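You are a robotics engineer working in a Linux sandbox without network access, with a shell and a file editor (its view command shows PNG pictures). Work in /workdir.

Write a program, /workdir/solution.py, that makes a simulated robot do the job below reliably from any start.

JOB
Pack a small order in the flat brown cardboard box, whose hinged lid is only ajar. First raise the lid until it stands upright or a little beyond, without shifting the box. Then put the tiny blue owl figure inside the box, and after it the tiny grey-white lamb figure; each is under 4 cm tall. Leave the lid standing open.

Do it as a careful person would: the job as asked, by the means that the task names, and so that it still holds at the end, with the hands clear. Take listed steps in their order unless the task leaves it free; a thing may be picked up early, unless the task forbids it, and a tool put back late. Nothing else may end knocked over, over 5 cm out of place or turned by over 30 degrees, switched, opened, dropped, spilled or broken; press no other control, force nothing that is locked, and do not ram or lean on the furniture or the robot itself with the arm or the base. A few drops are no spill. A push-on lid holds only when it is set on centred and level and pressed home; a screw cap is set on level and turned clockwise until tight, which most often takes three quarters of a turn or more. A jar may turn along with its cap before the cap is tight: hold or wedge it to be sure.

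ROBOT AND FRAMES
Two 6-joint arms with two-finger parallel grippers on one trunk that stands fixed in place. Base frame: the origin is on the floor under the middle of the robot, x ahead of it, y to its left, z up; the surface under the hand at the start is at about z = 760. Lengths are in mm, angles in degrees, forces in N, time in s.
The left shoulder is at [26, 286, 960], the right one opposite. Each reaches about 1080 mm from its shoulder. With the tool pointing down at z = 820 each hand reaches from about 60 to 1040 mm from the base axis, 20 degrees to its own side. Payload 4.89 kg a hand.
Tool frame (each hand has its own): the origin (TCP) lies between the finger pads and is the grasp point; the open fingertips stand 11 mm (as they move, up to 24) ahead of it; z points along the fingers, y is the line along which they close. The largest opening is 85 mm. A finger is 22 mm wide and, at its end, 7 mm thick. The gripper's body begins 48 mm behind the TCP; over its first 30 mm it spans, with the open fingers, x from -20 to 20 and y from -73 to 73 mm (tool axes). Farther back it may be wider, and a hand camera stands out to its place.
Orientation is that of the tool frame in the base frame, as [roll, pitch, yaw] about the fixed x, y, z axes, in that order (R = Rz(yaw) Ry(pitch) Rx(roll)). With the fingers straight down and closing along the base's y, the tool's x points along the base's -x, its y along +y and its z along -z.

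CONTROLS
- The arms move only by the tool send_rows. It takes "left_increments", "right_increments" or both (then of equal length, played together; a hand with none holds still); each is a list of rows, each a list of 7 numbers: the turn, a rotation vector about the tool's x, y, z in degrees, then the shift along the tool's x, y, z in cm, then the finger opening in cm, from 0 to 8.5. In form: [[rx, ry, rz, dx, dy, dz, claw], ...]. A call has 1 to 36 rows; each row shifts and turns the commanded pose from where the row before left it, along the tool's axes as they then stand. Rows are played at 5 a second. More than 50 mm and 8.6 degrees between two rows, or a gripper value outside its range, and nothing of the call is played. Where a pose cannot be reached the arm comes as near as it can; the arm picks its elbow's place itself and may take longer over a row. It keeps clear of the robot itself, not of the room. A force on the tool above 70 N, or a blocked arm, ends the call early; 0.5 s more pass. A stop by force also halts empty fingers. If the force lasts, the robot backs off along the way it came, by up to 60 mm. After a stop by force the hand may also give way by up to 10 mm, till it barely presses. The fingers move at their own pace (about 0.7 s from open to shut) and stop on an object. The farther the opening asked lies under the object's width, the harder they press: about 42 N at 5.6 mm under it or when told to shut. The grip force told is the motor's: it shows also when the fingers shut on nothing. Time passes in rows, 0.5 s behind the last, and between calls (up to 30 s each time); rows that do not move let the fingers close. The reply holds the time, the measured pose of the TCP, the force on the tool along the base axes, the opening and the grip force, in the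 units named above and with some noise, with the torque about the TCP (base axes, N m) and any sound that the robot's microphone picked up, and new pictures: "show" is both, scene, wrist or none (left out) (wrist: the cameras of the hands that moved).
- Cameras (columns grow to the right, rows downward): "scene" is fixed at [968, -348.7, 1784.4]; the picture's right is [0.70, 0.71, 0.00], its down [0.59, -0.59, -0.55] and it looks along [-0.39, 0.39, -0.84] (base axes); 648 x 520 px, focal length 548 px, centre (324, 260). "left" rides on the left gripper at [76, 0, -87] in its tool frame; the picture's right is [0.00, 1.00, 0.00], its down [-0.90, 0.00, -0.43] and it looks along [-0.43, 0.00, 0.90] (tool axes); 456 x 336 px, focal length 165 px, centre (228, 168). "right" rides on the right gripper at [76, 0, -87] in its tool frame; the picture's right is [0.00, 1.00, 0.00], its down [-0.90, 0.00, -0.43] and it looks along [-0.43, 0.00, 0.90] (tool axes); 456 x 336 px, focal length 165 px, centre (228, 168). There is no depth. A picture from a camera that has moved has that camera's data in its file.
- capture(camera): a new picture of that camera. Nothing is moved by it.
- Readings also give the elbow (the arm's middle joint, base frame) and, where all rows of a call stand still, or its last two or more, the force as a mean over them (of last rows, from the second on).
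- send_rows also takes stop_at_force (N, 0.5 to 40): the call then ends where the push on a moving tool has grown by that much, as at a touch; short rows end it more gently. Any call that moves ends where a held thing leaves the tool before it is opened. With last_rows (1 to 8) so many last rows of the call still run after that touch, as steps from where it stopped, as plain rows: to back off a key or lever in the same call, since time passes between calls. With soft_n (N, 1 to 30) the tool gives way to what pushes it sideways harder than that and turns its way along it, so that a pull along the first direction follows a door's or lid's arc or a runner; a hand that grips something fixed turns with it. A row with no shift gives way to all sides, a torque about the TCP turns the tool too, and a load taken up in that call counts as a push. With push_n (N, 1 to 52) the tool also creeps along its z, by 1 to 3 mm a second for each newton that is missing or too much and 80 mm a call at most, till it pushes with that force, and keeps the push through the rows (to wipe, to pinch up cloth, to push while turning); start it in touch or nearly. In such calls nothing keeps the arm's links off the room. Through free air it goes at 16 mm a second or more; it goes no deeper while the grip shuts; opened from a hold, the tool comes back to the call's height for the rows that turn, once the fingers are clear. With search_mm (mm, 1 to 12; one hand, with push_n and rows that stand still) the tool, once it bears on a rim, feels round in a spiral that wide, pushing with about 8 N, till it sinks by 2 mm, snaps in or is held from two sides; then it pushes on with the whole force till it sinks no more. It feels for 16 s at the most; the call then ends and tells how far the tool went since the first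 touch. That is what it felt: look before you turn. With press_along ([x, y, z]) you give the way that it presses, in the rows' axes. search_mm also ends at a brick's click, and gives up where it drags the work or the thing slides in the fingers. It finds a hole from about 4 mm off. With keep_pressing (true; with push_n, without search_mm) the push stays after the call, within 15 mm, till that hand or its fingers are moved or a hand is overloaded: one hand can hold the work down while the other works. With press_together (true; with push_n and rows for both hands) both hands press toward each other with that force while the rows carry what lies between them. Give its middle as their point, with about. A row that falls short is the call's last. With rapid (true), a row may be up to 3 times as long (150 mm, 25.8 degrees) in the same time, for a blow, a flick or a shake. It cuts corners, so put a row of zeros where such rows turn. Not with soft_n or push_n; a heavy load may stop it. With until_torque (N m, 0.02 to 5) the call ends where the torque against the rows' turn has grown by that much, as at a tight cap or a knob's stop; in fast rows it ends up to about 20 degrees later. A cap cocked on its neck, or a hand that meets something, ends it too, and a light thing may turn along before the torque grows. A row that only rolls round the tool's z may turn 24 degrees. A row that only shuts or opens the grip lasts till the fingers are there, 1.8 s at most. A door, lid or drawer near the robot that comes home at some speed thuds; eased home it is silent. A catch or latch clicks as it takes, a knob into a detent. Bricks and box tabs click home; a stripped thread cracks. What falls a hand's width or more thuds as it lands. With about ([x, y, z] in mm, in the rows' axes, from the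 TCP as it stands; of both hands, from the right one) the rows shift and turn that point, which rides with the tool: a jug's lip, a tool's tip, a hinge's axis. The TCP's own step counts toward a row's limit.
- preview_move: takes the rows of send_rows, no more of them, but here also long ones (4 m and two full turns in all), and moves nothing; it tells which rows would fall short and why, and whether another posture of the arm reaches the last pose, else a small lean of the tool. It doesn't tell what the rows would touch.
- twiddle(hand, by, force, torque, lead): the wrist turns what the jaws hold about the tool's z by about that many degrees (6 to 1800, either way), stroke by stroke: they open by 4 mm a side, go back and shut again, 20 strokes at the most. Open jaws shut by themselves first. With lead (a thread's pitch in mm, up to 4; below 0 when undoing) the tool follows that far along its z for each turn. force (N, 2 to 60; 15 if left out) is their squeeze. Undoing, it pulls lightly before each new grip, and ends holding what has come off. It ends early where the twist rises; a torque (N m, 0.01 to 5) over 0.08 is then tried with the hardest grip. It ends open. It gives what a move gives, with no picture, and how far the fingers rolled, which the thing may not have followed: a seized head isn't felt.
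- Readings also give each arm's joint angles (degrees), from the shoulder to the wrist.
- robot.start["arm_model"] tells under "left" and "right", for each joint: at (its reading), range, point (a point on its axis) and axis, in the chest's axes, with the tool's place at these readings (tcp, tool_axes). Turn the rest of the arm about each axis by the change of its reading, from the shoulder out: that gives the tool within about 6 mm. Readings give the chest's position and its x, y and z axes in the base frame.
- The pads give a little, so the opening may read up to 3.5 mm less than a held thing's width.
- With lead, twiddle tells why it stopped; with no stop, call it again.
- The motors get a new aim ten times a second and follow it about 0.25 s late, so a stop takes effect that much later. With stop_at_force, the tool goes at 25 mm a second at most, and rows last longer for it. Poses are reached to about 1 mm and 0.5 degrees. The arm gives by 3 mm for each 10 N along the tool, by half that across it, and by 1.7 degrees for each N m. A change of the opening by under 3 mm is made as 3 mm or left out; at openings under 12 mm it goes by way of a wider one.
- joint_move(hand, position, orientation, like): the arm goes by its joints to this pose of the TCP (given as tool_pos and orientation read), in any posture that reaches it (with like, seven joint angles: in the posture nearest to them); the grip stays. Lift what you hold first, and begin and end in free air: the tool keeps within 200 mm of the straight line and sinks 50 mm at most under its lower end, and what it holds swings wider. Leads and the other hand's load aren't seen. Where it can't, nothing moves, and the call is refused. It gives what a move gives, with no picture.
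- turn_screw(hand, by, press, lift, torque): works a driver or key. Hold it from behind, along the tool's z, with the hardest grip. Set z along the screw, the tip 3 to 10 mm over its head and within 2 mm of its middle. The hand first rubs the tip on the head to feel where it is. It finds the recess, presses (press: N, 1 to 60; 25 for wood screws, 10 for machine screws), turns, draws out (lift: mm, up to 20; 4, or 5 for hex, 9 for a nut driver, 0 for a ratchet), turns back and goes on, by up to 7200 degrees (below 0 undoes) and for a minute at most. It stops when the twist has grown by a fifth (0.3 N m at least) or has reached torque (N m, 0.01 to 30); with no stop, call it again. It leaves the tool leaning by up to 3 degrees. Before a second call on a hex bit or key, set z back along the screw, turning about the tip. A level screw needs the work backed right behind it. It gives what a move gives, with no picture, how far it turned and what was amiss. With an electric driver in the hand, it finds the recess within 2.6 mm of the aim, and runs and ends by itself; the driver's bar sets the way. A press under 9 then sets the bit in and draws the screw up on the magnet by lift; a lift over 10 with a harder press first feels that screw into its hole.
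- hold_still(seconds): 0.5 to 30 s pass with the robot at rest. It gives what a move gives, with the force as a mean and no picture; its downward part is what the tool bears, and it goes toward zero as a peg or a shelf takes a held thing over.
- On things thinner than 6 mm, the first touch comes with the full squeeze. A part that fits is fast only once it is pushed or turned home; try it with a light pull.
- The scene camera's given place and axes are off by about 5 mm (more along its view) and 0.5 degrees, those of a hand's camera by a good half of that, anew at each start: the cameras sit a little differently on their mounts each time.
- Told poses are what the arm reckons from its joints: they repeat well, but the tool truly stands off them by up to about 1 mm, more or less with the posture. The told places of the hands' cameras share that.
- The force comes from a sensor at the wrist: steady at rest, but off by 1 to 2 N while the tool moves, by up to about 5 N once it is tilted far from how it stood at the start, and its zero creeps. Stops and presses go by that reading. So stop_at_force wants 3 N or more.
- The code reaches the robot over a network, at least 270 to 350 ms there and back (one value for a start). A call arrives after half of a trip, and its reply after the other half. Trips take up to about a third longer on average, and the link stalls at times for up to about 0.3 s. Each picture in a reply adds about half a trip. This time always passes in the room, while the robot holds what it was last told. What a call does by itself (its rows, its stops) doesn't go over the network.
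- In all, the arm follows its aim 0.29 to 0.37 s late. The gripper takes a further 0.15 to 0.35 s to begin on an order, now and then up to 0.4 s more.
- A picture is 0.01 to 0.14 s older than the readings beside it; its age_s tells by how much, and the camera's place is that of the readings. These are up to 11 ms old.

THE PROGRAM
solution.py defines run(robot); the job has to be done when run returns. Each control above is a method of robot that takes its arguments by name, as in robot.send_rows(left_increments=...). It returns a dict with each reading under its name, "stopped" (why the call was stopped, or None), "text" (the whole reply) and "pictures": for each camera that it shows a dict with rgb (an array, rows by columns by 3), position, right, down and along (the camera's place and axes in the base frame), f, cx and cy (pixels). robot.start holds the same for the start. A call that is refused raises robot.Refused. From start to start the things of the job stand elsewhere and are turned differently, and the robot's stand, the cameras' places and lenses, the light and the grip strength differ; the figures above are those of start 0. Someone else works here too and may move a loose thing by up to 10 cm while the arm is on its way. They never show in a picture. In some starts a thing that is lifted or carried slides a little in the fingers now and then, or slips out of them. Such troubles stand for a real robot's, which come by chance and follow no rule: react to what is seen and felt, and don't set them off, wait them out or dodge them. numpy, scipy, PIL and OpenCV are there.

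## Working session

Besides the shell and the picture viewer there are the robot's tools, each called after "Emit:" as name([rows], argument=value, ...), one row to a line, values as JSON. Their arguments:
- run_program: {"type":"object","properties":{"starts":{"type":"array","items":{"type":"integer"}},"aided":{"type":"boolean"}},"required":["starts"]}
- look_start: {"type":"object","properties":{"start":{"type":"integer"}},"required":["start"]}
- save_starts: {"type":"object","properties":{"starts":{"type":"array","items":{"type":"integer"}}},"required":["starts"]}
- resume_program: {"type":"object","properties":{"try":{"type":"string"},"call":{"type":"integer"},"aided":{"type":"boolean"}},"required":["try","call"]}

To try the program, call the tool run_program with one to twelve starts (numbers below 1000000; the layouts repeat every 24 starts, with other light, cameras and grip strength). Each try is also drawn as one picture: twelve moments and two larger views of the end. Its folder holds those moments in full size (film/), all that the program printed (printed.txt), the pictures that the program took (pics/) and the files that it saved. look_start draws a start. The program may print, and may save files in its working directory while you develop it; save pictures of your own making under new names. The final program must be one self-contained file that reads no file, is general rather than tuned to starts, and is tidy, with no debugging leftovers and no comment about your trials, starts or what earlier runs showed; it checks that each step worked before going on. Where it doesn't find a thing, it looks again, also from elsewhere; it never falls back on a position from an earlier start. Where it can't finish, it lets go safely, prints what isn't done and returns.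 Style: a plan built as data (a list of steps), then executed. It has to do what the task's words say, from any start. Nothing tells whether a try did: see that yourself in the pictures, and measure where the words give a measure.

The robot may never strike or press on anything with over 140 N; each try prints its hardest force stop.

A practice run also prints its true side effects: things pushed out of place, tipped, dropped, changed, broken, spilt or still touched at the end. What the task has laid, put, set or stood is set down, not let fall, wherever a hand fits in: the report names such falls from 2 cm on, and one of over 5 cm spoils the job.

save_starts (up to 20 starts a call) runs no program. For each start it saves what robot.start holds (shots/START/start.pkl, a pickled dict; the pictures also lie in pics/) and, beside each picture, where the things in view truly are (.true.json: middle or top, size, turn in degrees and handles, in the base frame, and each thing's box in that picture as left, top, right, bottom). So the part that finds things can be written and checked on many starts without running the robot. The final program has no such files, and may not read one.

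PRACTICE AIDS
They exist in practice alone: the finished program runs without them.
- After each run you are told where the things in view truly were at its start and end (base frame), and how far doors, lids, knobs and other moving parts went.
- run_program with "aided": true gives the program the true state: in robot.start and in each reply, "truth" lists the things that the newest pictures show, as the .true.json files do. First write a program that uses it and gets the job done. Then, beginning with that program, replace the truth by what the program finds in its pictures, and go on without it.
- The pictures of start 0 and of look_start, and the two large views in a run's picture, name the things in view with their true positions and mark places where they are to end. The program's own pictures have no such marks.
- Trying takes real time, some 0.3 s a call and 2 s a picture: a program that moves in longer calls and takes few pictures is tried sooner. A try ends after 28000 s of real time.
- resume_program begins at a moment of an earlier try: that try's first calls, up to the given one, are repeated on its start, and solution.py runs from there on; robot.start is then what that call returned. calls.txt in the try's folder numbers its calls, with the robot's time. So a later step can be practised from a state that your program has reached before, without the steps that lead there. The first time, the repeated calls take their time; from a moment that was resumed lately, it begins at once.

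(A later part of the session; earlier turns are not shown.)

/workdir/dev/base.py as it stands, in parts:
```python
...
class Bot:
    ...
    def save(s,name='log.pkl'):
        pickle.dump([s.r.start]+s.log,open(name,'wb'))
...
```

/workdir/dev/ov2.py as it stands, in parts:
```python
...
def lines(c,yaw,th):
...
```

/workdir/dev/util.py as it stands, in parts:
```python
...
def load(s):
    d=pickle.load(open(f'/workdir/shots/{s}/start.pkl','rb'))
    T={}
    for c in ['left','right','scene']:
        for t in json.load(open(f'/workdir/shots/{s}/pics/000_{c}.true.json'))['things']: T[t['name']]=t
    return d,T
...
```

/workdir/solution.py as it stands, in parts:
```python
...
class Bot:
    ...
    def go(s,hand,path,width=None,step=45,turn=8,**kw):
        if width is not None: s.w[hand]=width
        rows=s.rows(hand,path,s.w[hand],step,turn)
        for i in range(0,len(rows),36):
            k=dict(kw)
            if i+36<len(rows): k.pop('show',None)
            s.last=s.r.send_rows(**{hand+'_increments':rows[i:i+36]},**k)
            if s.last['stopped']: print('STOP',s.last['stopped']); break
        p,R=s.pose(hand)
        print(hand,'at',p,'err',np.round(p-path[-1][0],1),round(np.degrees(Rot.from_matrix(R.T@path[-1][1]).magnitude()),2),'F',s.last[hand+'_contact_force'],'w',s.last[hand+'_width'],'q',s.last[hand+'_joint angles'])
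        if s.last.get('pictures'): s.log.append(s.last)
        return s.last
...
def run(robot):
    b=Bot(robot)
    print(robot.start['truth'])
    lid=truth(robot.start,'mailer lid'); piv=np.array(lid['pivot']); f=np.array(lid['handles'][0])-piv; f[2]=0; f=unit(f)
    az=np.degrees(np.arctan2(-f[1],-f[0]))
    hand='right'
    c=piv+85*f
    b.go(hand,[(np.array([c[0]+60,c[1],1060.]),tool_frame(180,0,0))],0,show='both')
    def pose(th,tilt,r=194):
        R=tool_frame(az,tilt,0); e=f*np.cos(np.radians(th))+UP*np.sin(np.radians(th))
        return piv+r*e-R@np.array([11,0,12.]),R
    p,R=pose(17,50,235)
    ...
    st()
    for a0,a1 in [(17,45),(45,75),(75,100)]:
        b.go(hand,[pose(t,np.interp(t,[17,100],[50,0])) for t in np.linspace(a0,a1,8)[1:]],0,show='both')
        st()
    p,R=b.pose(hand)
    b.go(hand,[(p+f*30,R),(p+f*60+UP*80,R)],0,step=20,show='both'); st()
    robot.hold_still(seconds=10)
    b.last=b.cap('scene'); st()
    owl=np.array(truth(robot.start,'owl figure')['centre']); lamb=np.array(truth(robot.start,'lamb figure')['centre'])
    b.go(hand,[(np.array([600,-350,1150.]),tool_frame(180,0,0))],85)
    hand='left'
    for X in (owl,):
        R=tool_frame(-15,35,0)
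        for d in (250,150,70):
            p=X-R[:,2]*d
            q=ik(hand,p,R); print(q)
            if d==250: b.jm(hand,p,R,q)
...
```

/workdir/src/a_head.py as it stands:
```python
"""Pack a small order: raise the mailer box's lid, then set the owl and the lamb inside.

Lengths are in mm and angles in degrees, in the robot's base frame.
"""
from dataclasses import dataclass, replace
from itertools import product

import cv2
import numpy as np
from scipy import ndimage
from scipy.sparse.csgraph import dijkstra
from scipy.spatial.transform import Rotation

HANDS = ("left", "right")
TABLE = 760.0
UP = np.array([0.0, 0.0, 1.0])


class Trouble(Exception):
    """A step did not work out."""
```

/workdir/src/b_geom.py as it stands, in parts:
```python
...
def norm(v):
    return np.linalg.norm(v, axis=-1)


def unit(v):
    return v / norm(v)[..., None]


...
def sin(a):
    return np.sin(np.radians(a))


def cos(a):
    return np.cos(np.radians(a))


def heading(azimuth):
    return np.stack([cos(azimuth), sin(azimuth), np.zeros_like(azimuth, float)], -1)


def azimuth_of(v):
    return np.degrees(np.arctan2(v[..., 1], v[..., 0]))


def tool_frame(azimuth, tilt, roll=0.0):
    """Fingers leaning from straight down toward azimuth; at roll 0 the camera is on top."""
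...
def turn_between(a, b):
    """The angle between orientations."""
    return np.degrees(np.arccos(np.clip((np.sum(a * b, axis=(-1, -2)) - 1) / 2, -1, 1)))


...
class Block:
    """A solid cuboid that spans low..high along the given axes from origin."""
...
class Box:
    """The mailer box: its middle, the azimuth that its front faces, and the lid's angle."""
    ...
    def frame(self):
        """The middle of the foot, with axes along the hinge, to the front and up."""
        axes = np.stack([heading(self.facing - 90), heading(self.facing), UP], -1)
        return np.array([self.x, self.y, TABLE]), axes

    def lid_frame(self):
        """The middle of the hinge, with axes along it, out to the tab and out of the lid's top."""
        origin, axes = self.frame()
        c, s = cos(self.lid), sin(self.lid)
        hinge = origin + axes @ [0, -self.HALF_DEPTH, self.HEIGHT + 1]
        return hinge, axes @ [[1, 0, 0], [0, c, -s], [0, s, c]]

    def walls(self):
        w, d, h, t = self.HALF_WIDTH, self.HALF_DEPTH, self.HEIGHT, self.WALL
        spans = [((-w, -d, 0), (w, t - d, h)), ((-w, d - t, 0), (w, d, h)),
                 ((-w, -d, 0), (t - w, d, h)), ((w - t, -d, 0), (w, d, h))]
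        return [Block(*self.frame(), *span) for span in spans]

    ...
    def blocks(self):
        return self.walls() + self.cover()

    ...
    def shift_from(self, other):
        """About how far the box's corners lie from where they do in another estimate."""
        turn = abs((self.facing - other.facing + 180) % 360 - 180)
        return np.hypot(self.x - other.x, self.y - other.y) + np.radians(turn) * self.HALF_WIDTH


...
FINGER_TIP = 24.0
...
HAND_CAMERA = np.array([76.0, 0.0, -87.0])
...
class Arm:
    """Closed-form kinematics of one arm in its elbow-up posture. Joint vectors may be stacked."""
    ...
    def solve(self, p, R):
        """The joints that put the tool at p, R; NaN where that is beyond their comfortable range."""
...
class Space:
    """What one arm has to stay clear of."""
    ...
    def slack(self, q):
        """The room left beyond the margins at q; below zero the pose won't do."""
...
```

```bash
cd /workdir; cat > src/c_rig.py <<'E'
# ---------------------------------------------------------------- the robot

class View:
    """A picture with its camera, and the pixels in which the robot itself may show."""

    def __init__(self, picture, balls):
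        self.rgb = picture["rgb"]
        self.position = np.array(picture["position"], float)
        self.axes = np.stack([picture["right"], picture["down"], picture["along"]], -1)
        self.focal = picture["f"]
        self.centre = np.array([picture["cx"], picture["cy"]]) - 0.5
        self.clear = np.ones(self.rgb.shape[:2], bool)
        rays = self.rays(np.moveaxis(np.indices(self.clear.shape)[::-1], 0, -1))
        for centre, radius in zip(*balls):
            offset = centre - self.position
            if norm(offset) > radius + 15:
                self.clear &= rays @ offset < np.sqrt(offset @ offset - radius ** 2)

    def project(self, points):
        local = (points - self.position) @ self.axes
        return self.centre + self.focal * local[..., :2] / np.maximum(local[..., 2:], 1.0)

    def rays(self, pixels):
        flat = (pixels - self.centre) / self.focal
        return unit(np.concatenate([flat, np.ones_like(flat[..., :1])], -1) @ self.axes.T)

    def at_height(self, pixels, z):
        rays = self.rays(pixels)
        return self.position + rays * (z - self.position[2]) / rays[..., 2:]

    def pixel_size(self, point):
        """How many mm a pixel covers at that point."""
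        return ((point - self.position) @ self.axes[:, 2]) / self.focal


class Rig:
    """Moves the arms by poses and keeps the newest readings."""
    ROW_TURN = 7.5

    def __init__(self, robot):
        self.robot = robot
        self.reply = robot.start
        self.arms = {hand: Arm(hand, robot.start) for hand in HANDS}
        self.opening = {hand: 85.0 for hand in HANDS}
        self.home = {hand: self.joints(hand) for hand in HANDS}

    def joints(self, hand):
        return np.delete(self.reply[hand + "_joint angles"], 2)

    def pose(self, hand):
        turn = Rotation.from_euler("xyz", self.reply[hand + "_orientation"], degrees=True)
        return np.array(self.reply[hand + "_tool_pos"], float), turn.as_matrix()

    def width(self, hand):
        return self.reply[hand + "_width"]

    def balls(self, hand):
        return self.arms[hand].balls(self.joints(hand), min(self.width(hand), 85.0))

    def view(self, picture):
        return View(picture, [np.concatenate(part) for part in zip(*map(self.balls, HANDS))])

    def look(self, camera):
        return self.view(self.robot.capture(camera=camera)["pictures"][camera])

    def follow(self, hand, poses, step=40.0, opening=None, **options):
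        """Goes through the poses in straight lines. Returns why the robot stopped early, if it did."""
        if opening is not None:
            self.opening[hand] = opening
        rows = []
        p, R = self.pose(hand)
        for goal_p, goal_R in poses:
            turn = Rotation.from_matrix(R.T @ goal_R).as_rotvec(degrees=True)
            count = int(max(norm(goal_p - p) / step, norm(turn) / self.ROW_TURN)) + 1
            for _ in range(count):
                row = [*turn / count, *(goal_p - p) @ R / count / 10, self.opening[hand] / 10]
                rows.append([float(value) for value in row])
                R = R @ Rotation.from_rotvec(turn / count, degrees=True).as_matrix()
            p = goal_p
        for first in range(0, len(rows), 36):
            self.reply = self.robot.send_rows(**{hand + "_increments": rows[first:first + 36]}, **options)
            if self.reply["stopped"]:
                return self.reply["stopped"]
        return None

    def move(self, hand, poses, **options):
        """Like follow, where any stop is trouble."""
        stopped = self.follow(hand, poses, **options)
        if stopped:
            raise Trouble(f"the {hand} arm was stopped: {stopped}")

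    def set_fingers(self, hand, opening):
        self.opening[hand] = opening
        self.reply = self.robot.send_rows(**{hand + "_increments": [[0, 0, 0, 0, 0, 0, opening / 10]] * 2})

    def travel(self, space, goal, step=40.0, height_cost=0.0):
        """Takes the arm to the joints goal by a free route, with a pause at each corner."""
        arm = space.arm
        route = space.route(self.joints(arm.hand), goal, height_cost)
        if route is None:
            raise Trouble(f"the {arm.hand} arm finds no free way")
        poses = []
        for a, b in zip(route, route[1:]):
            p, R = arm.pose(np.linspace(a, b, 30))
            effort = np.maximum(norm(np.diff(p, axis=0)) / step, turn_between(R[1:], R[:-1]) / self.ROW_TURN)
            effort = np.cumsum(np.r_[0, effort + 1e-6])
            marks = np.linspace(0, effort[-1], int(effort[-1] * 1.05) + 2)[1:]
            share = np.interp(marks, effort, np.linspace(0, 1, 30))
            poses += zip(*arm.pose(a + np.r_[share, 1][:, None] * (b - a)))
        self.move(arm.hand, poses, step=step * 1.1, opening=None if self.opening[arm.hand] == 0 and space.opening > 0 and getattr(self, 'holding', False) else space.opening)
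        if norm(self.pose(arm.hand)[0] - poses[-1][0]) > 12:
            raise Trouble(f"the {arm.hand} arm fell short of its goal")


E
cat > dev/aided.py <<'E'
import pickle
FINGERS = np.array(list(product((-11, 11), (-7, 7), np.arange(-10, 25, 2))), float)
def under_tab(box,R,gap=0.0):
    hinge,axes=box.lid_frame()
    pts=(FINGERS-[0,0,FINGER_TIP])@R.T@axes+[0,183,0]
    top=pts[pts[:,1]<=Box.TAB_END,2].max()
    return hinge+axes@[0,183,-2-top-gap]-R[:,2]*FINGER_TIP
OTHER={'left':'right','right':'left'}
class Job:
    def __init__(s,robot):
        s.rig=Rig(robot); s.T={}; s.log=[]; s.note(robot.start)
        s.park={h:a.solve(np.array([380,560*a.side,1150.]),tool_frame(180,0)) for h,a in s.rig.arms.items()}
        s.placed=[]
        for c,p in robot.start['pictures'].items(): s.log.append(dict(tag='start',cam=c,pic=p,T=dict(s.T),q={h:s.rig.joints(h) for h in HANDS},w={h:s.rig.width(h) for h in HANDS}))
    def note(s,r):
        for t in r['truth']:
            o=s.T.get(t['name'])
            if o and 'centre' in o and 'centre' in t and 'figure' in t['name'] and norm(np.array(o['centre'])-t['centre'])>3: print('  truth moved',t['name'],o['centre'],t['centre'],t.get('tilt'))
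            s.T[t['name']]=t
        l=s.T['mailer lid'];piv=np.array(l['pivot']);az=azimuth_of(np.array(l['axis']))+90
        c=piv+85*heading(az)
        b=Box(c[0],c[1],az,l['now'])
        if hasattr(s,'box') and b.shift_from(s.box)>2: print('  box moved',s.box,b)
        s.box=b
    def look(s,cam,tag):
        r=s.rig.robot.capture(camera=cam); s.note(r)
        s.log.append(dict(tag=tag,cam=cam,pic=r['pictures'][cam],T=dict(s.T),seen=[t['name'] for t in r['truth']],q={h:s.rig.joints(h) for h in HANDS},w={h:s.rig.width(h) for h in HANDS}))
    def space(s,h,opening,blocks=None,parked=True,**kw):
        o=OTHER[h]
        other=s.rig.arms[o].balls(s.park[o],85) if parked else s.rig.balls(o)
        return Space(s.rig.arms[h],opening,other,tuple(s.box.blocks()+s.placed if blocks is None else blocks),**kw)
    def take(s,h):
        o=OTHER[h]
        if np.abs(s.rig.joints(o)-s.park[o]).max()>3: s.rig.travel(s.space(o,85,parked=False),s.park[o])
    def lid_plan(s):
        box=s.box
        for psi,roll,h in sorted(product((0,20,-20,35,-35,50,-50,65,-65),(0,180),HANDS),key=lambda c:abs(c[0])+c[1]/8):
            th=np.linspace(box.lid,101,14);tl=np.linspace(50,5,14)
            Rs=np.array([tool_frame(box.facing+180+psi,t,roll) for t in tl]);ps=np.array([under_tab(replace(box,lid=a),R) for a,R in zip(th,Rs)])
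            ax=box.lid_frame()[1]; p0=under_tab(box,Rs[0],12); ready=p0+ax[:,1]*60
            ax2=replace(box,lid=101).lid_frame()[1]; off=ps[-1]-ax2[:,2]*35
            P=np.vstack([ready,p0,ps,off,off+UP*70]);RR=np.concatenate([Rs[:1],Rs[:1],Rs,Rs[-1:],Rs[-1:]])
            q=s.rig.arms[h].solve(P,RR)
            if s.space(h,0,box.walls(),margin=5,headroom=60).slack(q).min()>=0 and np.abs(np.diff(q,axis=0)).max()<40:
                print('lid plan',h,psi,roll); return h,q,list(zip(P,RR))
    def cam_pose(s,h,cam,R): return s.rig.arms[h].solve(cam-R@HAND_CAMERA,R)
    def box_look(s,h,tag,height=400):
        c=np.array([s.box.x,s.box.y,TABLE]);sp=s.space(h,s.rig.opening[h]);best=None
        for az in range(0,360,30):
            R=tool_frame(az,10); q=s.cam_pose(h,c+UP*height-heading(az)*40+heading(s.box.facing)*(60 if s.box.lid>60 else 0),R)
            if sp.slack(q)>=0:
                cost=norm(q-s.rig.joints(h))
                if best is None or cost<best[0]: best=cost,q
        if best is None: print('no box look'); return
        s.rig.travel(sp,best[1]); s.look(h,tag)
    def open_lid(s):
        h,q,path=s.lid_plan(); s.take(h); s.rig.opening[h]=0
        s.box_look(h,'boxtop')
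        for i in range(3):
            b0=s.box
            h,q,path=s.lid_plan(); s.take(h)
            s.rig.travel(s.space(h,0),q[0]); s.look(h,'ready'); s.look('scene','ready')
            if s.box.shift_from(b0)<3: break
        s.rig.move(h,path[:2],step=15)
        s.rig.move(h,path[2:-2]+[path[-3]],step=20)
        s.rig.move(h,path[-2:],step=20); s.look(h,'lidoff')
        s.box_look(h,'boxopen',420); s.look('scene','boxopen'); print('lid',s.box)
    def grasps(s,X,closing=None):
        out=[]
        for h,tilt,az in product(HANDS,(15,25,33,40),range(-90,91,10)):
            R=tool_frame(az,tilt); low=(FINGER_TIP-10)*cos(tilt)+11*sin(tilt)
            c=np.array([X[0],X[1],max(X[2],TABLE+low+6)]); p=c-10*R[:,2]
            q=s.rig.arms[h].solve(np.array([p,p+UP*75]),np.array([R,R]))
            sl=s.space(h,45,margin=5,headroom=0).slack(q).min()
            if sl>=0: out.append((abs(az-closing if closing is not None else 0)*0.5+tilt*0.5+max(0,45-q[0,2])+(8 if h=='right' else 0),h,az,tilt,p,R,q))
        return sorted(out,key=lambda g:g[0])
    def place_plan(s,h,tilt,p,q_from):
        o,ax=s.box.frame();best=None
        sp=s.space(h,45,margin=8,headroom=-5)
        for u,v in product((-50,0,50),(-30,0,30)):
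            for az in range(0,360,15):
                R=tool_frame(az,tilt);c=o+ax@[u,v,0];P=c-10*R[:,2];P[2]=p[2]+2
                if s.placed and norm((c-s.placed[0].origin)[:2])<55: continue
                Ps=P+UP*np.array([0,30,60,95.])[:,None]
                q=s.rig.arms[h].solve(Ps,np.array([R]*4))
                if np.isnan(q).any(): continue
                if sp.slack(q).min()>=0 and s.space(h,25).slack(q[-1])>=0:
                    cost=norm(q[-1]-q_from)+(0 if u or s.placed else 100)+abs(v)
                    if best is None or cost<best[0]: best=cost,P,R,q,c
        return best
    def pack(s,name):
        for attempt in range(3):
            X=np.array(s.T[name]['centre']); cl=15 if 'owl' in name else None
            _,h,az,tilt,p,R,q=s.grasps(X,cl)[0]; s.take(h); print(name,X,h,az,tilt)
            sp=s.space(h,85)
            a=heading(az);l=heading(az+90);Rl=tool_frame(az,max(tilt,30))
            for k,(back,side,up) in enumerate([(120,0,300),(110,0,205),(40,60,205),(40,-60,205)]):
                qq=s.cam_pose(h,np.array([X[0],X[1],TABLE+up])-a*back+l*side,Rl)
                if sp.slack(qq)<0: print('no look',k,sp.slack(qq)); continue
                s.rig.travel(sp,qq); s.look(h,f'{name[:3]}look{k}')
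            X=np.array(s.T[name]['centre'])
            for g in s.grasps(X,cl):
                _,h,az,tilt,p,R,q=g
                pl=s.place_plan(h,tilt,p,q[1])
                if pl: break
            s.take(h)
            s.rig.travel(s.space(h,45),q[1]); s.rig.move(h,[(p+UP*45,R)],step=15); s.look(h,name[:3]+'pre')
            if norm(X-s.T[name]['centre'])>3:
                s.rig.move(h,[(p+UP*75,R)]); continue
            print('down',s.rig.follow(h,[(p,R)],step=5,stop_at_force=5),s.rig.pose(h)[0]-p)
            s.look(h,name[:3]+'down')
            s.rig.set_fingers(h,0); print('grip',s.rig.width(h),s.rig.reply[h+'_gripper_force'],s.rig.reply[h+'_contact_force'])
            s.rig.holding=True
            try:
                s.rig.move(h,[(p+UP*75,R)],step=15); s.look(h,name[:3]+'held'); print('lifted',s.rig.width(h))
                _,P,R2,q2,c=pl
                s.rig.travel(s.space(h,25),q2[-1],step=30,height_cost=0.01); s.look(h,name[:3]+'over'); print('over',s.rig.width(h))
                s.rig.move(h,[(P+UP*20,R2)],step=15)
            except Trouble as e:
                print('TROUBLE',e,s.rig.pose(h)[0],s.rig.width(h)); s.rig.holding=False
                s.look(h,'slip'); s.look('scene','slip')
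                for hh in (h,OTHER[h]): s.rig.travel(s.space(hh,85,parked=False),s.rig.home[hh])
                s.look('scene','sliphome'); print(s.T[name])
                continue
            print('touch',s.rig.follow(h,[(P-UP*6,R2)],step=2,stop_at_force=3),s.rig.pose(h)[0]-P,s.rig.reply[h+'_contact_force'])
            s.rig.holding=False
            s.rig.set_fingers(h,42)
            s.rig.move(h,[(P+UP*95,R2)],step=15); s.look(h,name[:3]+'placed'); print(s.T[name])
            s.placed.append(Block(c,np.eye(3),(-12,-12,0),(12,12,40)))
            return
def run(robot):
    j=Job(robot)
    try:
        j.open_lid()
        j.pack('owl figure'); j.pack('lamb figure')
        h=min(HANDS,key=lambda h:j.rig.pose(h)[0][2])
        j.box_look(h,'final',420)
        for hh in (h,OTHER[h]): j.rig.travel(j.space(hh,85,parked=False),j.rig.home[hh])
        j.look('scene','home')
    finally:
        pickle.dump(dict(start={k:v for k,v in robot.start.items() if k!='pictures'},log=j.log),open('log.pkl','wb'))
E
cat src/a_head.py src/b_geom.py src/c_rig.py dev/aided.py > solution.py
```

```text
(no output)
```

Emit:
run_program(starts=[0,1], aided=true)

```text
start 0: the program crashed; ended at 120 s after 50 calls; force stops 0; side effects: lamb figure is still touched; picture: runs/004_start0/film.png
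truly, at the start (base frame, mm): mailer lid middle [388.0, -19.0, 857.0], turned to 23.6 degrees (shut 0.0, open 115.0); owl figure middle [919.0, 82.0, 777.0], turned -148.0 degrees; lamb figure middle [977.0, 7.0, 779.0], turned -130.0 degrees; postal scale tare button middle [574.0, -415.0, 779.0], slid to -0.0 (shut 0.0, open 2.0); postal scale middle [660.0, -360.0, 769.0], turned -90.0 degrees; mailer box middle [390.0, -19.0, 790.0], turned -105.0 degrees
truly, at the end (base frame, mm): mailer lid middle [488.0, -45.0, 914.0], turned to 101.3 degrees (shut 0.0, open 115.0); lamb figure middle [977.0, 7.0, 854.0], turned -129.0 degrees; bottle charm middle [965.0, 81.0, 782.0], turned -130.0 degrees; cherry charm card middle [974.0, 93.0, 782.0], turned -131.0 degrees; footed bowl middle [974.0, 88.0, 780.0], turned -90.0 degrees; mesh zip pouch zip slider middle [853.0, -75.0, 768.0], slid to -0.0 (shut 0.0, open 181.0); mesh zip pouch flap middle [832.0, 22.0, 765.0], turned to -0.0 degrees (shut 0.0, open 40.0); mesh zip pouch middle [834.0, 24.0, 763.0], turned -90.0 degrees; word sticker sheet middle [969.0, 167.0, 765.0], turned -90.0 degrees; sponge middle [920.0, -170.0, 776.0]; small spray bottle middle [1100.0, -160.0, 872.0], turned -90.0 degrees; rainbow slider bag middle [900.0, 200.0, 767.0], turned -90.0 degrees; plush duck middle [1090.0, 201.0, 797.0], turned -100.0 degrees; spiral notebook middle [1041.0, 212.0, 769.0], turned -101.0 degrees; mesh gift bag middle [849.0, 193.0, 761.0], turned -90.0 degrees; satin pouch middle [811.0, 180.0, 762.0], turned -90.0 degrees
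truly, parts that move: mailer lid turns from 0 (shut) to 115 (open) degrees: 23.6 at the start, 23.6 to 101.3 on the way, 101.3 at the end; postal scale tare button slides from 0 (shut) to 2 (open) mm: -0 at the start, -0 to -0 on the way, -0 at the end; flamingo pencil pouch flap turns from 0 (shut) to 40 (open) degrees: -0 at the start, -0 to -0 on the way, -0 at the end; mesh zip pouch flap turns from 0 (shut) to 40 (open) degrees: -0 at the start, -0 to -0 on the way, -0 at the end; mesh zip pouch zip slider slides from 0 (shut) to 181 (open) mm: 0 at the start, 0 to 0 on the way, -0 at the end
lid plan left 0 0
lid plan left 0 0
lid Box(x=np.float64(389.8981943268344), y=np.float64(-18.99333043812053), facing=np.float64(164.99507961713977), lid=101.3)
owl figure [919.  82. 777.] left 10 15
no look 1 -24.90442646752733
down None [ 0.64887002 -0.15056544  0.77077067]
grip 17.2 41.9 [0.6, 0.9, 0.1]
  truth moved owl figure [919.0, 82.0, 777.0] [918.0, 83.0, 851.0] 1
lifted 17.2
  truth moved owl figure [918.0, 83.0, 851.0] [403.0, 28.0, 871.0] 1
over 17.2
touch stopped in row 12 (left hand): the force on the tool changed by as much as was asked; the commanded pose now lies on the row's line, as far along as the tool got [-0.60185539 -0.00775414  1.47077067] [0.2, -0.7, 1.0]
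  truth moved owl figure [403.0, 28.0, 871.0] [402.0, 30.0, 780.0] 0
{'name': 'owl figure', 'centre': [402.0, 30.0, 780.0], 'size': [19.0, 17.0, 34.0], 'yaw': -128.0, 'tilt': 0, 'foot_top_z': [763.0, 797.0]}
lamb figure [977.   7. 779.] left -30 40
no look 3 -inf
down None [-0.18606195  0.16670399 -0.05573034]
grip 19.2 41.9 [0.0, -0.7, 1.0]
  truth moved lamb figure [977.0, 7.0, 779.0] [977.0, 7.0, 854.0] 0
lifted 19.2
Traceback (most recent call last):
  File "solution.py", line 559, in run
    j.pack('owl figure'); j.pack('lamb figure')
                          ~~~~~~^^^^^^^^^^^^^^^
  File "solution.py", line 540, in pack
    _,P,R2,q2,c=pl
    ^^^^^^^^^^^
TypeError: cannot unpack non-iterable NoneType object

start 1: the program ran to its end; ended at 148 s after 66 calls; force stops 0; side effects: none; picture: runs/004_start1/film.png
truly, at the start (base frame, mm): mailer lid middle [337.0, -70.0, 857.0], turned to 23.6 degrees (shut 0.0, open 115.0); owl figure middle [869.0, 32.0, 777.0], turned -148.0 degrees; lamb figure middle [902.0, -90.0, 779.0], turned -145.0 degrees; postal scale tare button middle [524.0, -465.0, 779.0], slid to -0.0 (shut 0.0, open 2.0); postal scale middle [610.0, -410.0, 769.0], turned -90.0 degrees; mailer box middle [339.0, -69.0, 790.0], turned -63.0 degrees
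truly, at the end (base frame, mm): mailer lid middle [429.0, -24.0, 914.0], turned to 100.3 degrees (shut 0.0, open 115.0); owl figure middle [339.0, -69.0, 780.0], turned -172.0 degrees; mailer box top [339.0, -69.0, 762.0], turned -64.0 degrees; lamb figure middle [334.0, -128.0, 782.0], turned 130.0 degrees; postal scale tare button middle [524.0, -465.0, 779.0], slid to -0.0 (shut 0.0, open 2.0); postal scale middle [610.0, -410.0, 769.0], turned -90.0 degrees; mailer box middle [339.0, -69.0, 790.0], turned -64.0 degrees
truly, parts that move: mailer lid turns from 0 (shut) to 115 (open) degrees: 23.6 at the start, 23.6 to 100.3 on the way, 100.3 at the end; postal scale tare button slides from 0 (shut) to 2 (open) mm: -0 at the start, -0 to -0 on the way, -0 at the end; flamingo pencil pouch flap turns from 0 (shut) to 40 (open) degrees: -0 at the start, -0 to -0 on the way, -0 at the end; mesh zip pouch flap turns from 0 (shut) to 40 (open) degrees: -0 at the start, -0 to -0 on the way, -0 at the end; mesh zip pouch zip slider slides from 0 (shut) to 181 (open) mm: 0 at the start, 0 to 0 on the way, -0 at the end; small spray bottle trigger turns from 0 (shut) to 20 (open) degrees: -0 at the start, -0 to -0 on the way, -0 at the end
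lid plan right -35 0
lid plan right -35 0
lid Box(x=np.float64(338.9736887650071), y=np.float64(-69.01315561749641), facing=np.float64(206.56505117707798), lid=100.2)
owl figure [869.  32. 777.] left 10 15
down None [ 0.34887002 -0.25056544 -0.12922933]
grip 17.1 31.7 [0.4, 0.1, 0.6]
  truth moved owl figure [869.0, 32.0, 777.0] [868.0, 32.0, 852.0] 1
lifted 17.1
  truth moved owl figure [868.0, 32.0, 852.0] [338.0, -66.0, 875.0] 0
over 17.1
touch stopped in row 12 (left hand): the force on the tool changed by as much as was asked; the commanded pose now lies on the row's line, as far along as the tool got [ 0.02631123 -0.55671736  0.67077067] [0.0, 0.3, 0.5]
  truth moved owl figure [338.0, -66.0, 875.0] [339.0, -69.0, 780.0] 0
{'name': 'owl figure', 'centre': [339.0, -69.0, 780.0], 'size': [19.0, 17.0, 34.0], 'yaw': -172.0, 'tilt': 0, 'foot_top_z': [763.0, 797.0]}
lamb figure [902. -90. 779.] right -20 15
down None [ 0.23210347 -0.08521327  0.57077067]
grip 20.9 31.9 [-0.2, -0.7, 1.2]
  truth moved lamb figure [902.0, -90.0, 779.0] [902.0, -89.0, 853.0] 0
lifted 20.9
  truth moved lamb figure [902.0, -89.0, 853.0] [333.0, -131.0, 874.0] 0
over 20.9
touch stopped in row 12 (right hand): the force on the tool changed by as much as was asked; the commanded pose now lies on the row's line, as far along as the tool got [ 0.42857421 -0.84907697  1.77077067] [1.2, -0.3, 0.8]
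  truth moved lamb figure [333.0, -131.0, 874.0] [334.0, -128.0, 782.0] 0
{'name': 'lamb figure', 'centre': [334.0, -128.0, 782.0], 'size': [22.0, 19.0, 38.0], 'yaw': 130.0, 'tilt': 0, 'foot_top_z': [763.0, 801.0]}
```

```bash
cd /workdir; cat > dev/sheet.py <<'E'
import sys,pickle,numpy as np
from PIL import Image,ImageDraw
def sheet(items,out,cols=4,size=(456,336)):
    W=Image.new('RGB',(size[0]*cols,size[1]*((len(items)+cols-1)//cols)))
    for i,(t,a) in enumerate(items):
        im=Image.fromarray(a).resize(size,Image.BICUBIC); ImageDraw.Draw(im).text((3,3),t,fill=(255,255,0)); W.paste(im,((i%cols)*size[0],(i//cols)*size[1]))
    W.save(out)
if __name__=='__main__':
    L=pickle.load(open(f'/workdir/runs/{sys.argv[1]}/log.pkl','rb'))['log']
    sheet([(e['tag']+' '+e['cam'],e['pic']['rgb']) for e in L if e['cam']!='scene' and e['tag']!='start'],'/workdir/dev/s.png')
E
python3 dev/sheet.py 004_start1; python3 -c "
import pickle
L=pickle.load(open('runs/004_start0/log.pkl','rb'))['log']
for k,v in L[-1]['T'].items(): print(k,v.get('centre'),v.get('size'),v.get('foot_top_z'))"
```

```text
mailer lid [488.0, -45.0, 914.0] None None
owl figure [402.0, 30.0, 780.0] [19.0, 17.0, 34.0] [763.0, 797.0]
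lamb figure [977.0, 7.0, 854.0] [22.0, 19.0, 38.0] [835.0, 873.0]
postal scale tare button [574.0, -415.0, 779.0] None None
postal scale [660.0, -360.0, 769.0] [170.0, 220.0, 18.0] [760.0, 778.0]
mailer box [390.0, -19.0, 790.0] [220.0, 170.0, 60.0] [760.0, 820.0]
flamingo pencil pouch flap [690.0, 222.0, 773.0] None None
bead dish [540.0, -700.0, 785.0] [128.0, 125.0, 51.0] [760.0, 811.0]
bead cup [640.0, -560.0, 803.0] [68.0, 66.0, 85.0] [760.0, 845.0]
gem painting kit [767.0, 160.0, 770.0] [247.0, 168.0, 20.0] [759.0, 781.0]
mesh zip pouch flap [832.0, 22.0, 765.0] None None
mesh zip pouch [834.0, 24.0, 763.0] [233.0, 166.0, 6.0] [760.0, 766.0]
satin pouch [811.0, 180.0, 762.0] [171.0, 128.0, 4.0] [760.0, 764.0]
mesh zip pouch zip slider [853.0, -75.0, 768.0] None None
mesh gift bag [849.0, 193.0, 761.0] [158.0, 101.0, 2.0] [760.0, 762.0]
beaded pen [831.0, 220.0, 773.0] [174.0, 19.0, 15.0] [755.0, 792.0]
bottle charm [965.0, 81.0, 782.0] [8.0, 22.0, 9.0] [778.0, 787.0]
cherry charm card [974.0, 93.0, 782.0] [20.0, 30.0, 8.0] [778.0, 786.0]
footed bowl [974.0, 88.0, 780.0] [68.0, 66.0, 40.0] [760.0, 799.0]
rainbow slider bag [900.0, 200.0, 767.0] [164.0, 160.0, 12.0] [761.0, 774.0]
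word sticker sheet [969.0, 167.0, 765.0] [119.0, 113.0, 8.0] [761.0, 769.0]
blossom lanyard [884.0, 265.0, 766.0] [175.0, 184.0, 12.0] [760.0, 772.0]
small envelope [930.0, 279.0, 765.0] [109.0, 85.0, 9.0] [760.0, 769.0]
sponge [920.0, -170.0, 776.0] None None
spiral notebook [1041.0, 212.0, 769.0] [135.0, 178.0, 18.0] [760.0, 778.0]
plush duck [1090.0, 201.0, 797.0] [96.0, 142.0, 60.0] [767.0, 828.0]
small spray bottle [1100.0, -160.0, 872.0] [99.0, 52.0, 225.0] [760.0, 985.0]
```

View /workdir/dev/s.png

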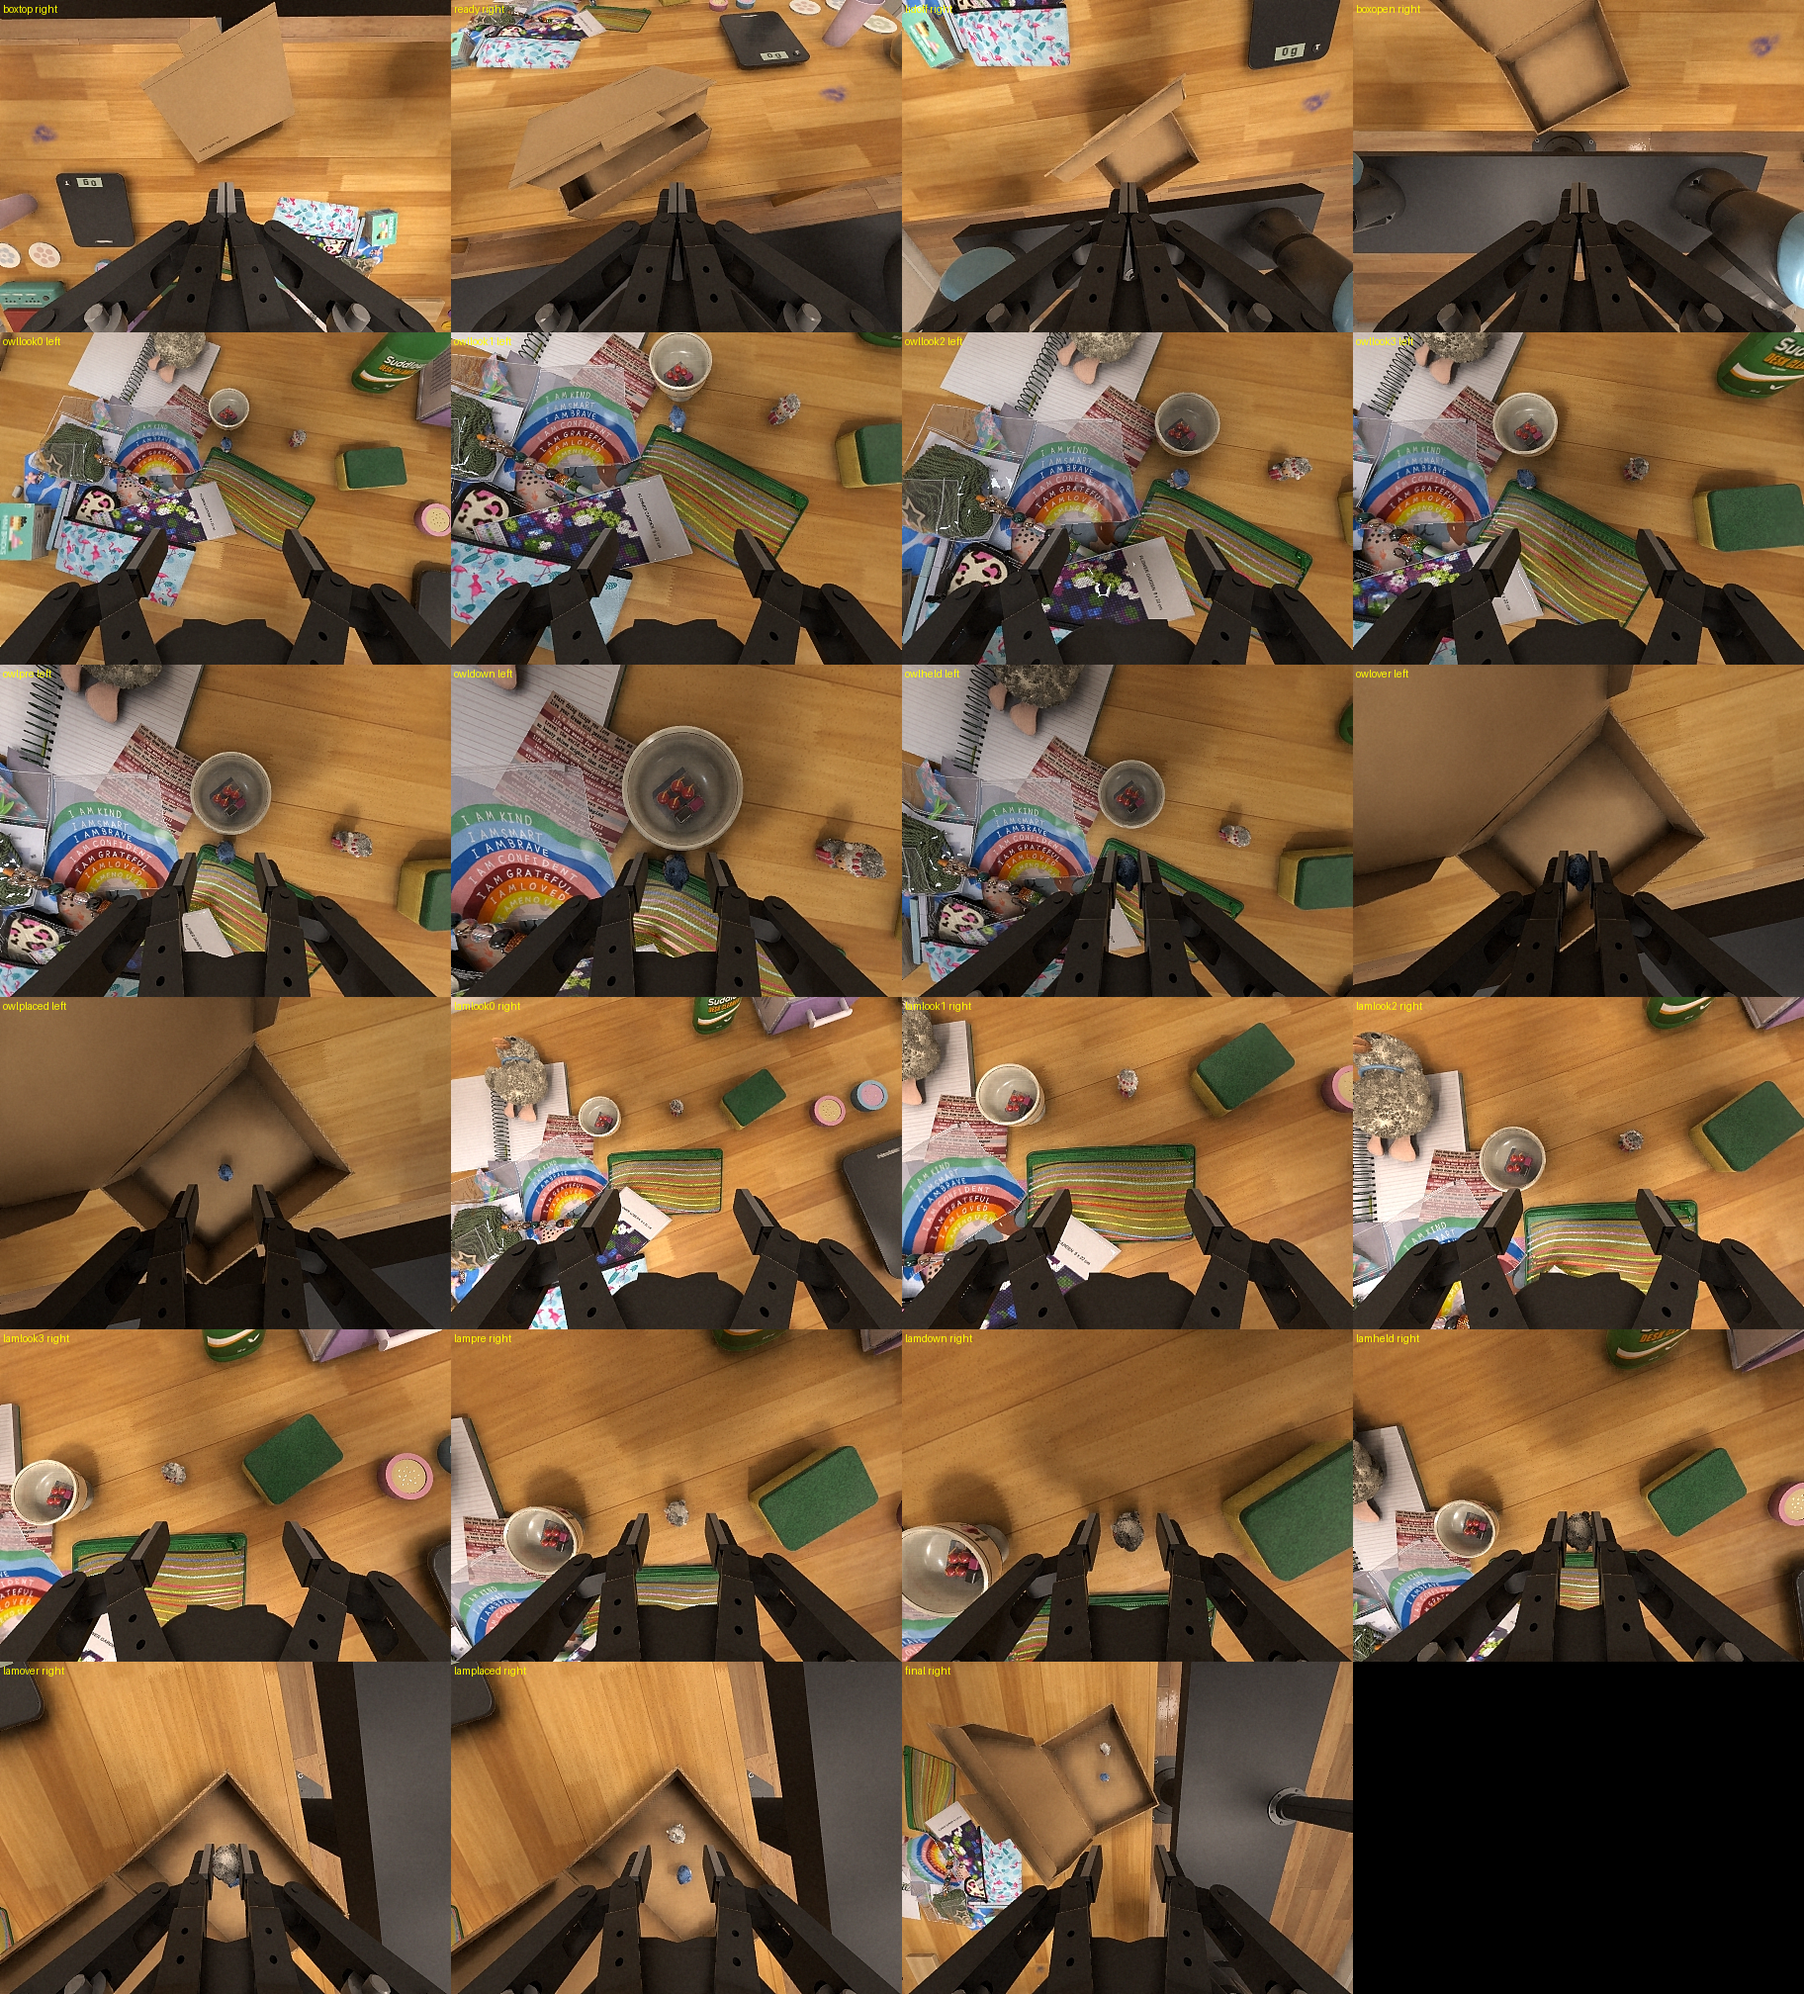

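```bash
cd /workdir; python3 - <<'E'
s=open('dev/aided.py').read()
a=s.index("    def place_plan"); b=s.index("    def pack(")
s=s[:a]+'''    def place_plan(s,h,tilt,p,q_from):
        o,ax=s.box.frame()
        sp=s.space(h,42,margin=8,headroom=-5)
        C=np.array(list(product((-66,-33,0,33,66),(-40,-20,0,20,40),range(0,360,15),(0,8,16,24))),float)
        C=C[C[:,3]<=tilt]
        R=np.array([tool_frame(az,tilt-dt) for _,_,az,dt in C])
        c=o+np.c_[C[:,:2],0*C[:,0]]@ax.T; P=c-10*R[:,:,2]; P[:,2]=p[2]+3
        q=s.rig.arms[h].solve(P[:,None]+UP*np.array([0,30,60,95.])[:,None],R[:,None])
        cost=norm(q[:,-1]-q_from)*0.5+C[:,3]*12+(abs(C[:,1])+0.3*abs(C[:,0]) if s.placed else -abs(C[:,0])-C[:,1])
        if s.placed: cost[norm((c-s.placed[0].origin)[:,:2])<50]=np.nan
        for i in np.argsort(cost):
            if np.isnan(cost[i]): break
            if sp.slack(q[i]).min()>=0 and s.space(h,25).slack(q[i,-1])>=0:
                print('place',C[i]); return cost[i],P[i],R[i],q[i],c[i]
'''+s[b:]
s=s.replace("s.look(h,name[:3]+'down')\n","pass\n")
s=s.replace("for t in r['truth']:\n","for t in r['truth']:\n            if t['name']=='mailer box' and 'top' in t: continue\n")
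open('dev/aided.py','w').write(s)
E
cat src/a_head.py src/b_geom.py src/c_rig.py dev/aided.py > solution.py
```

```text
(no output)
```

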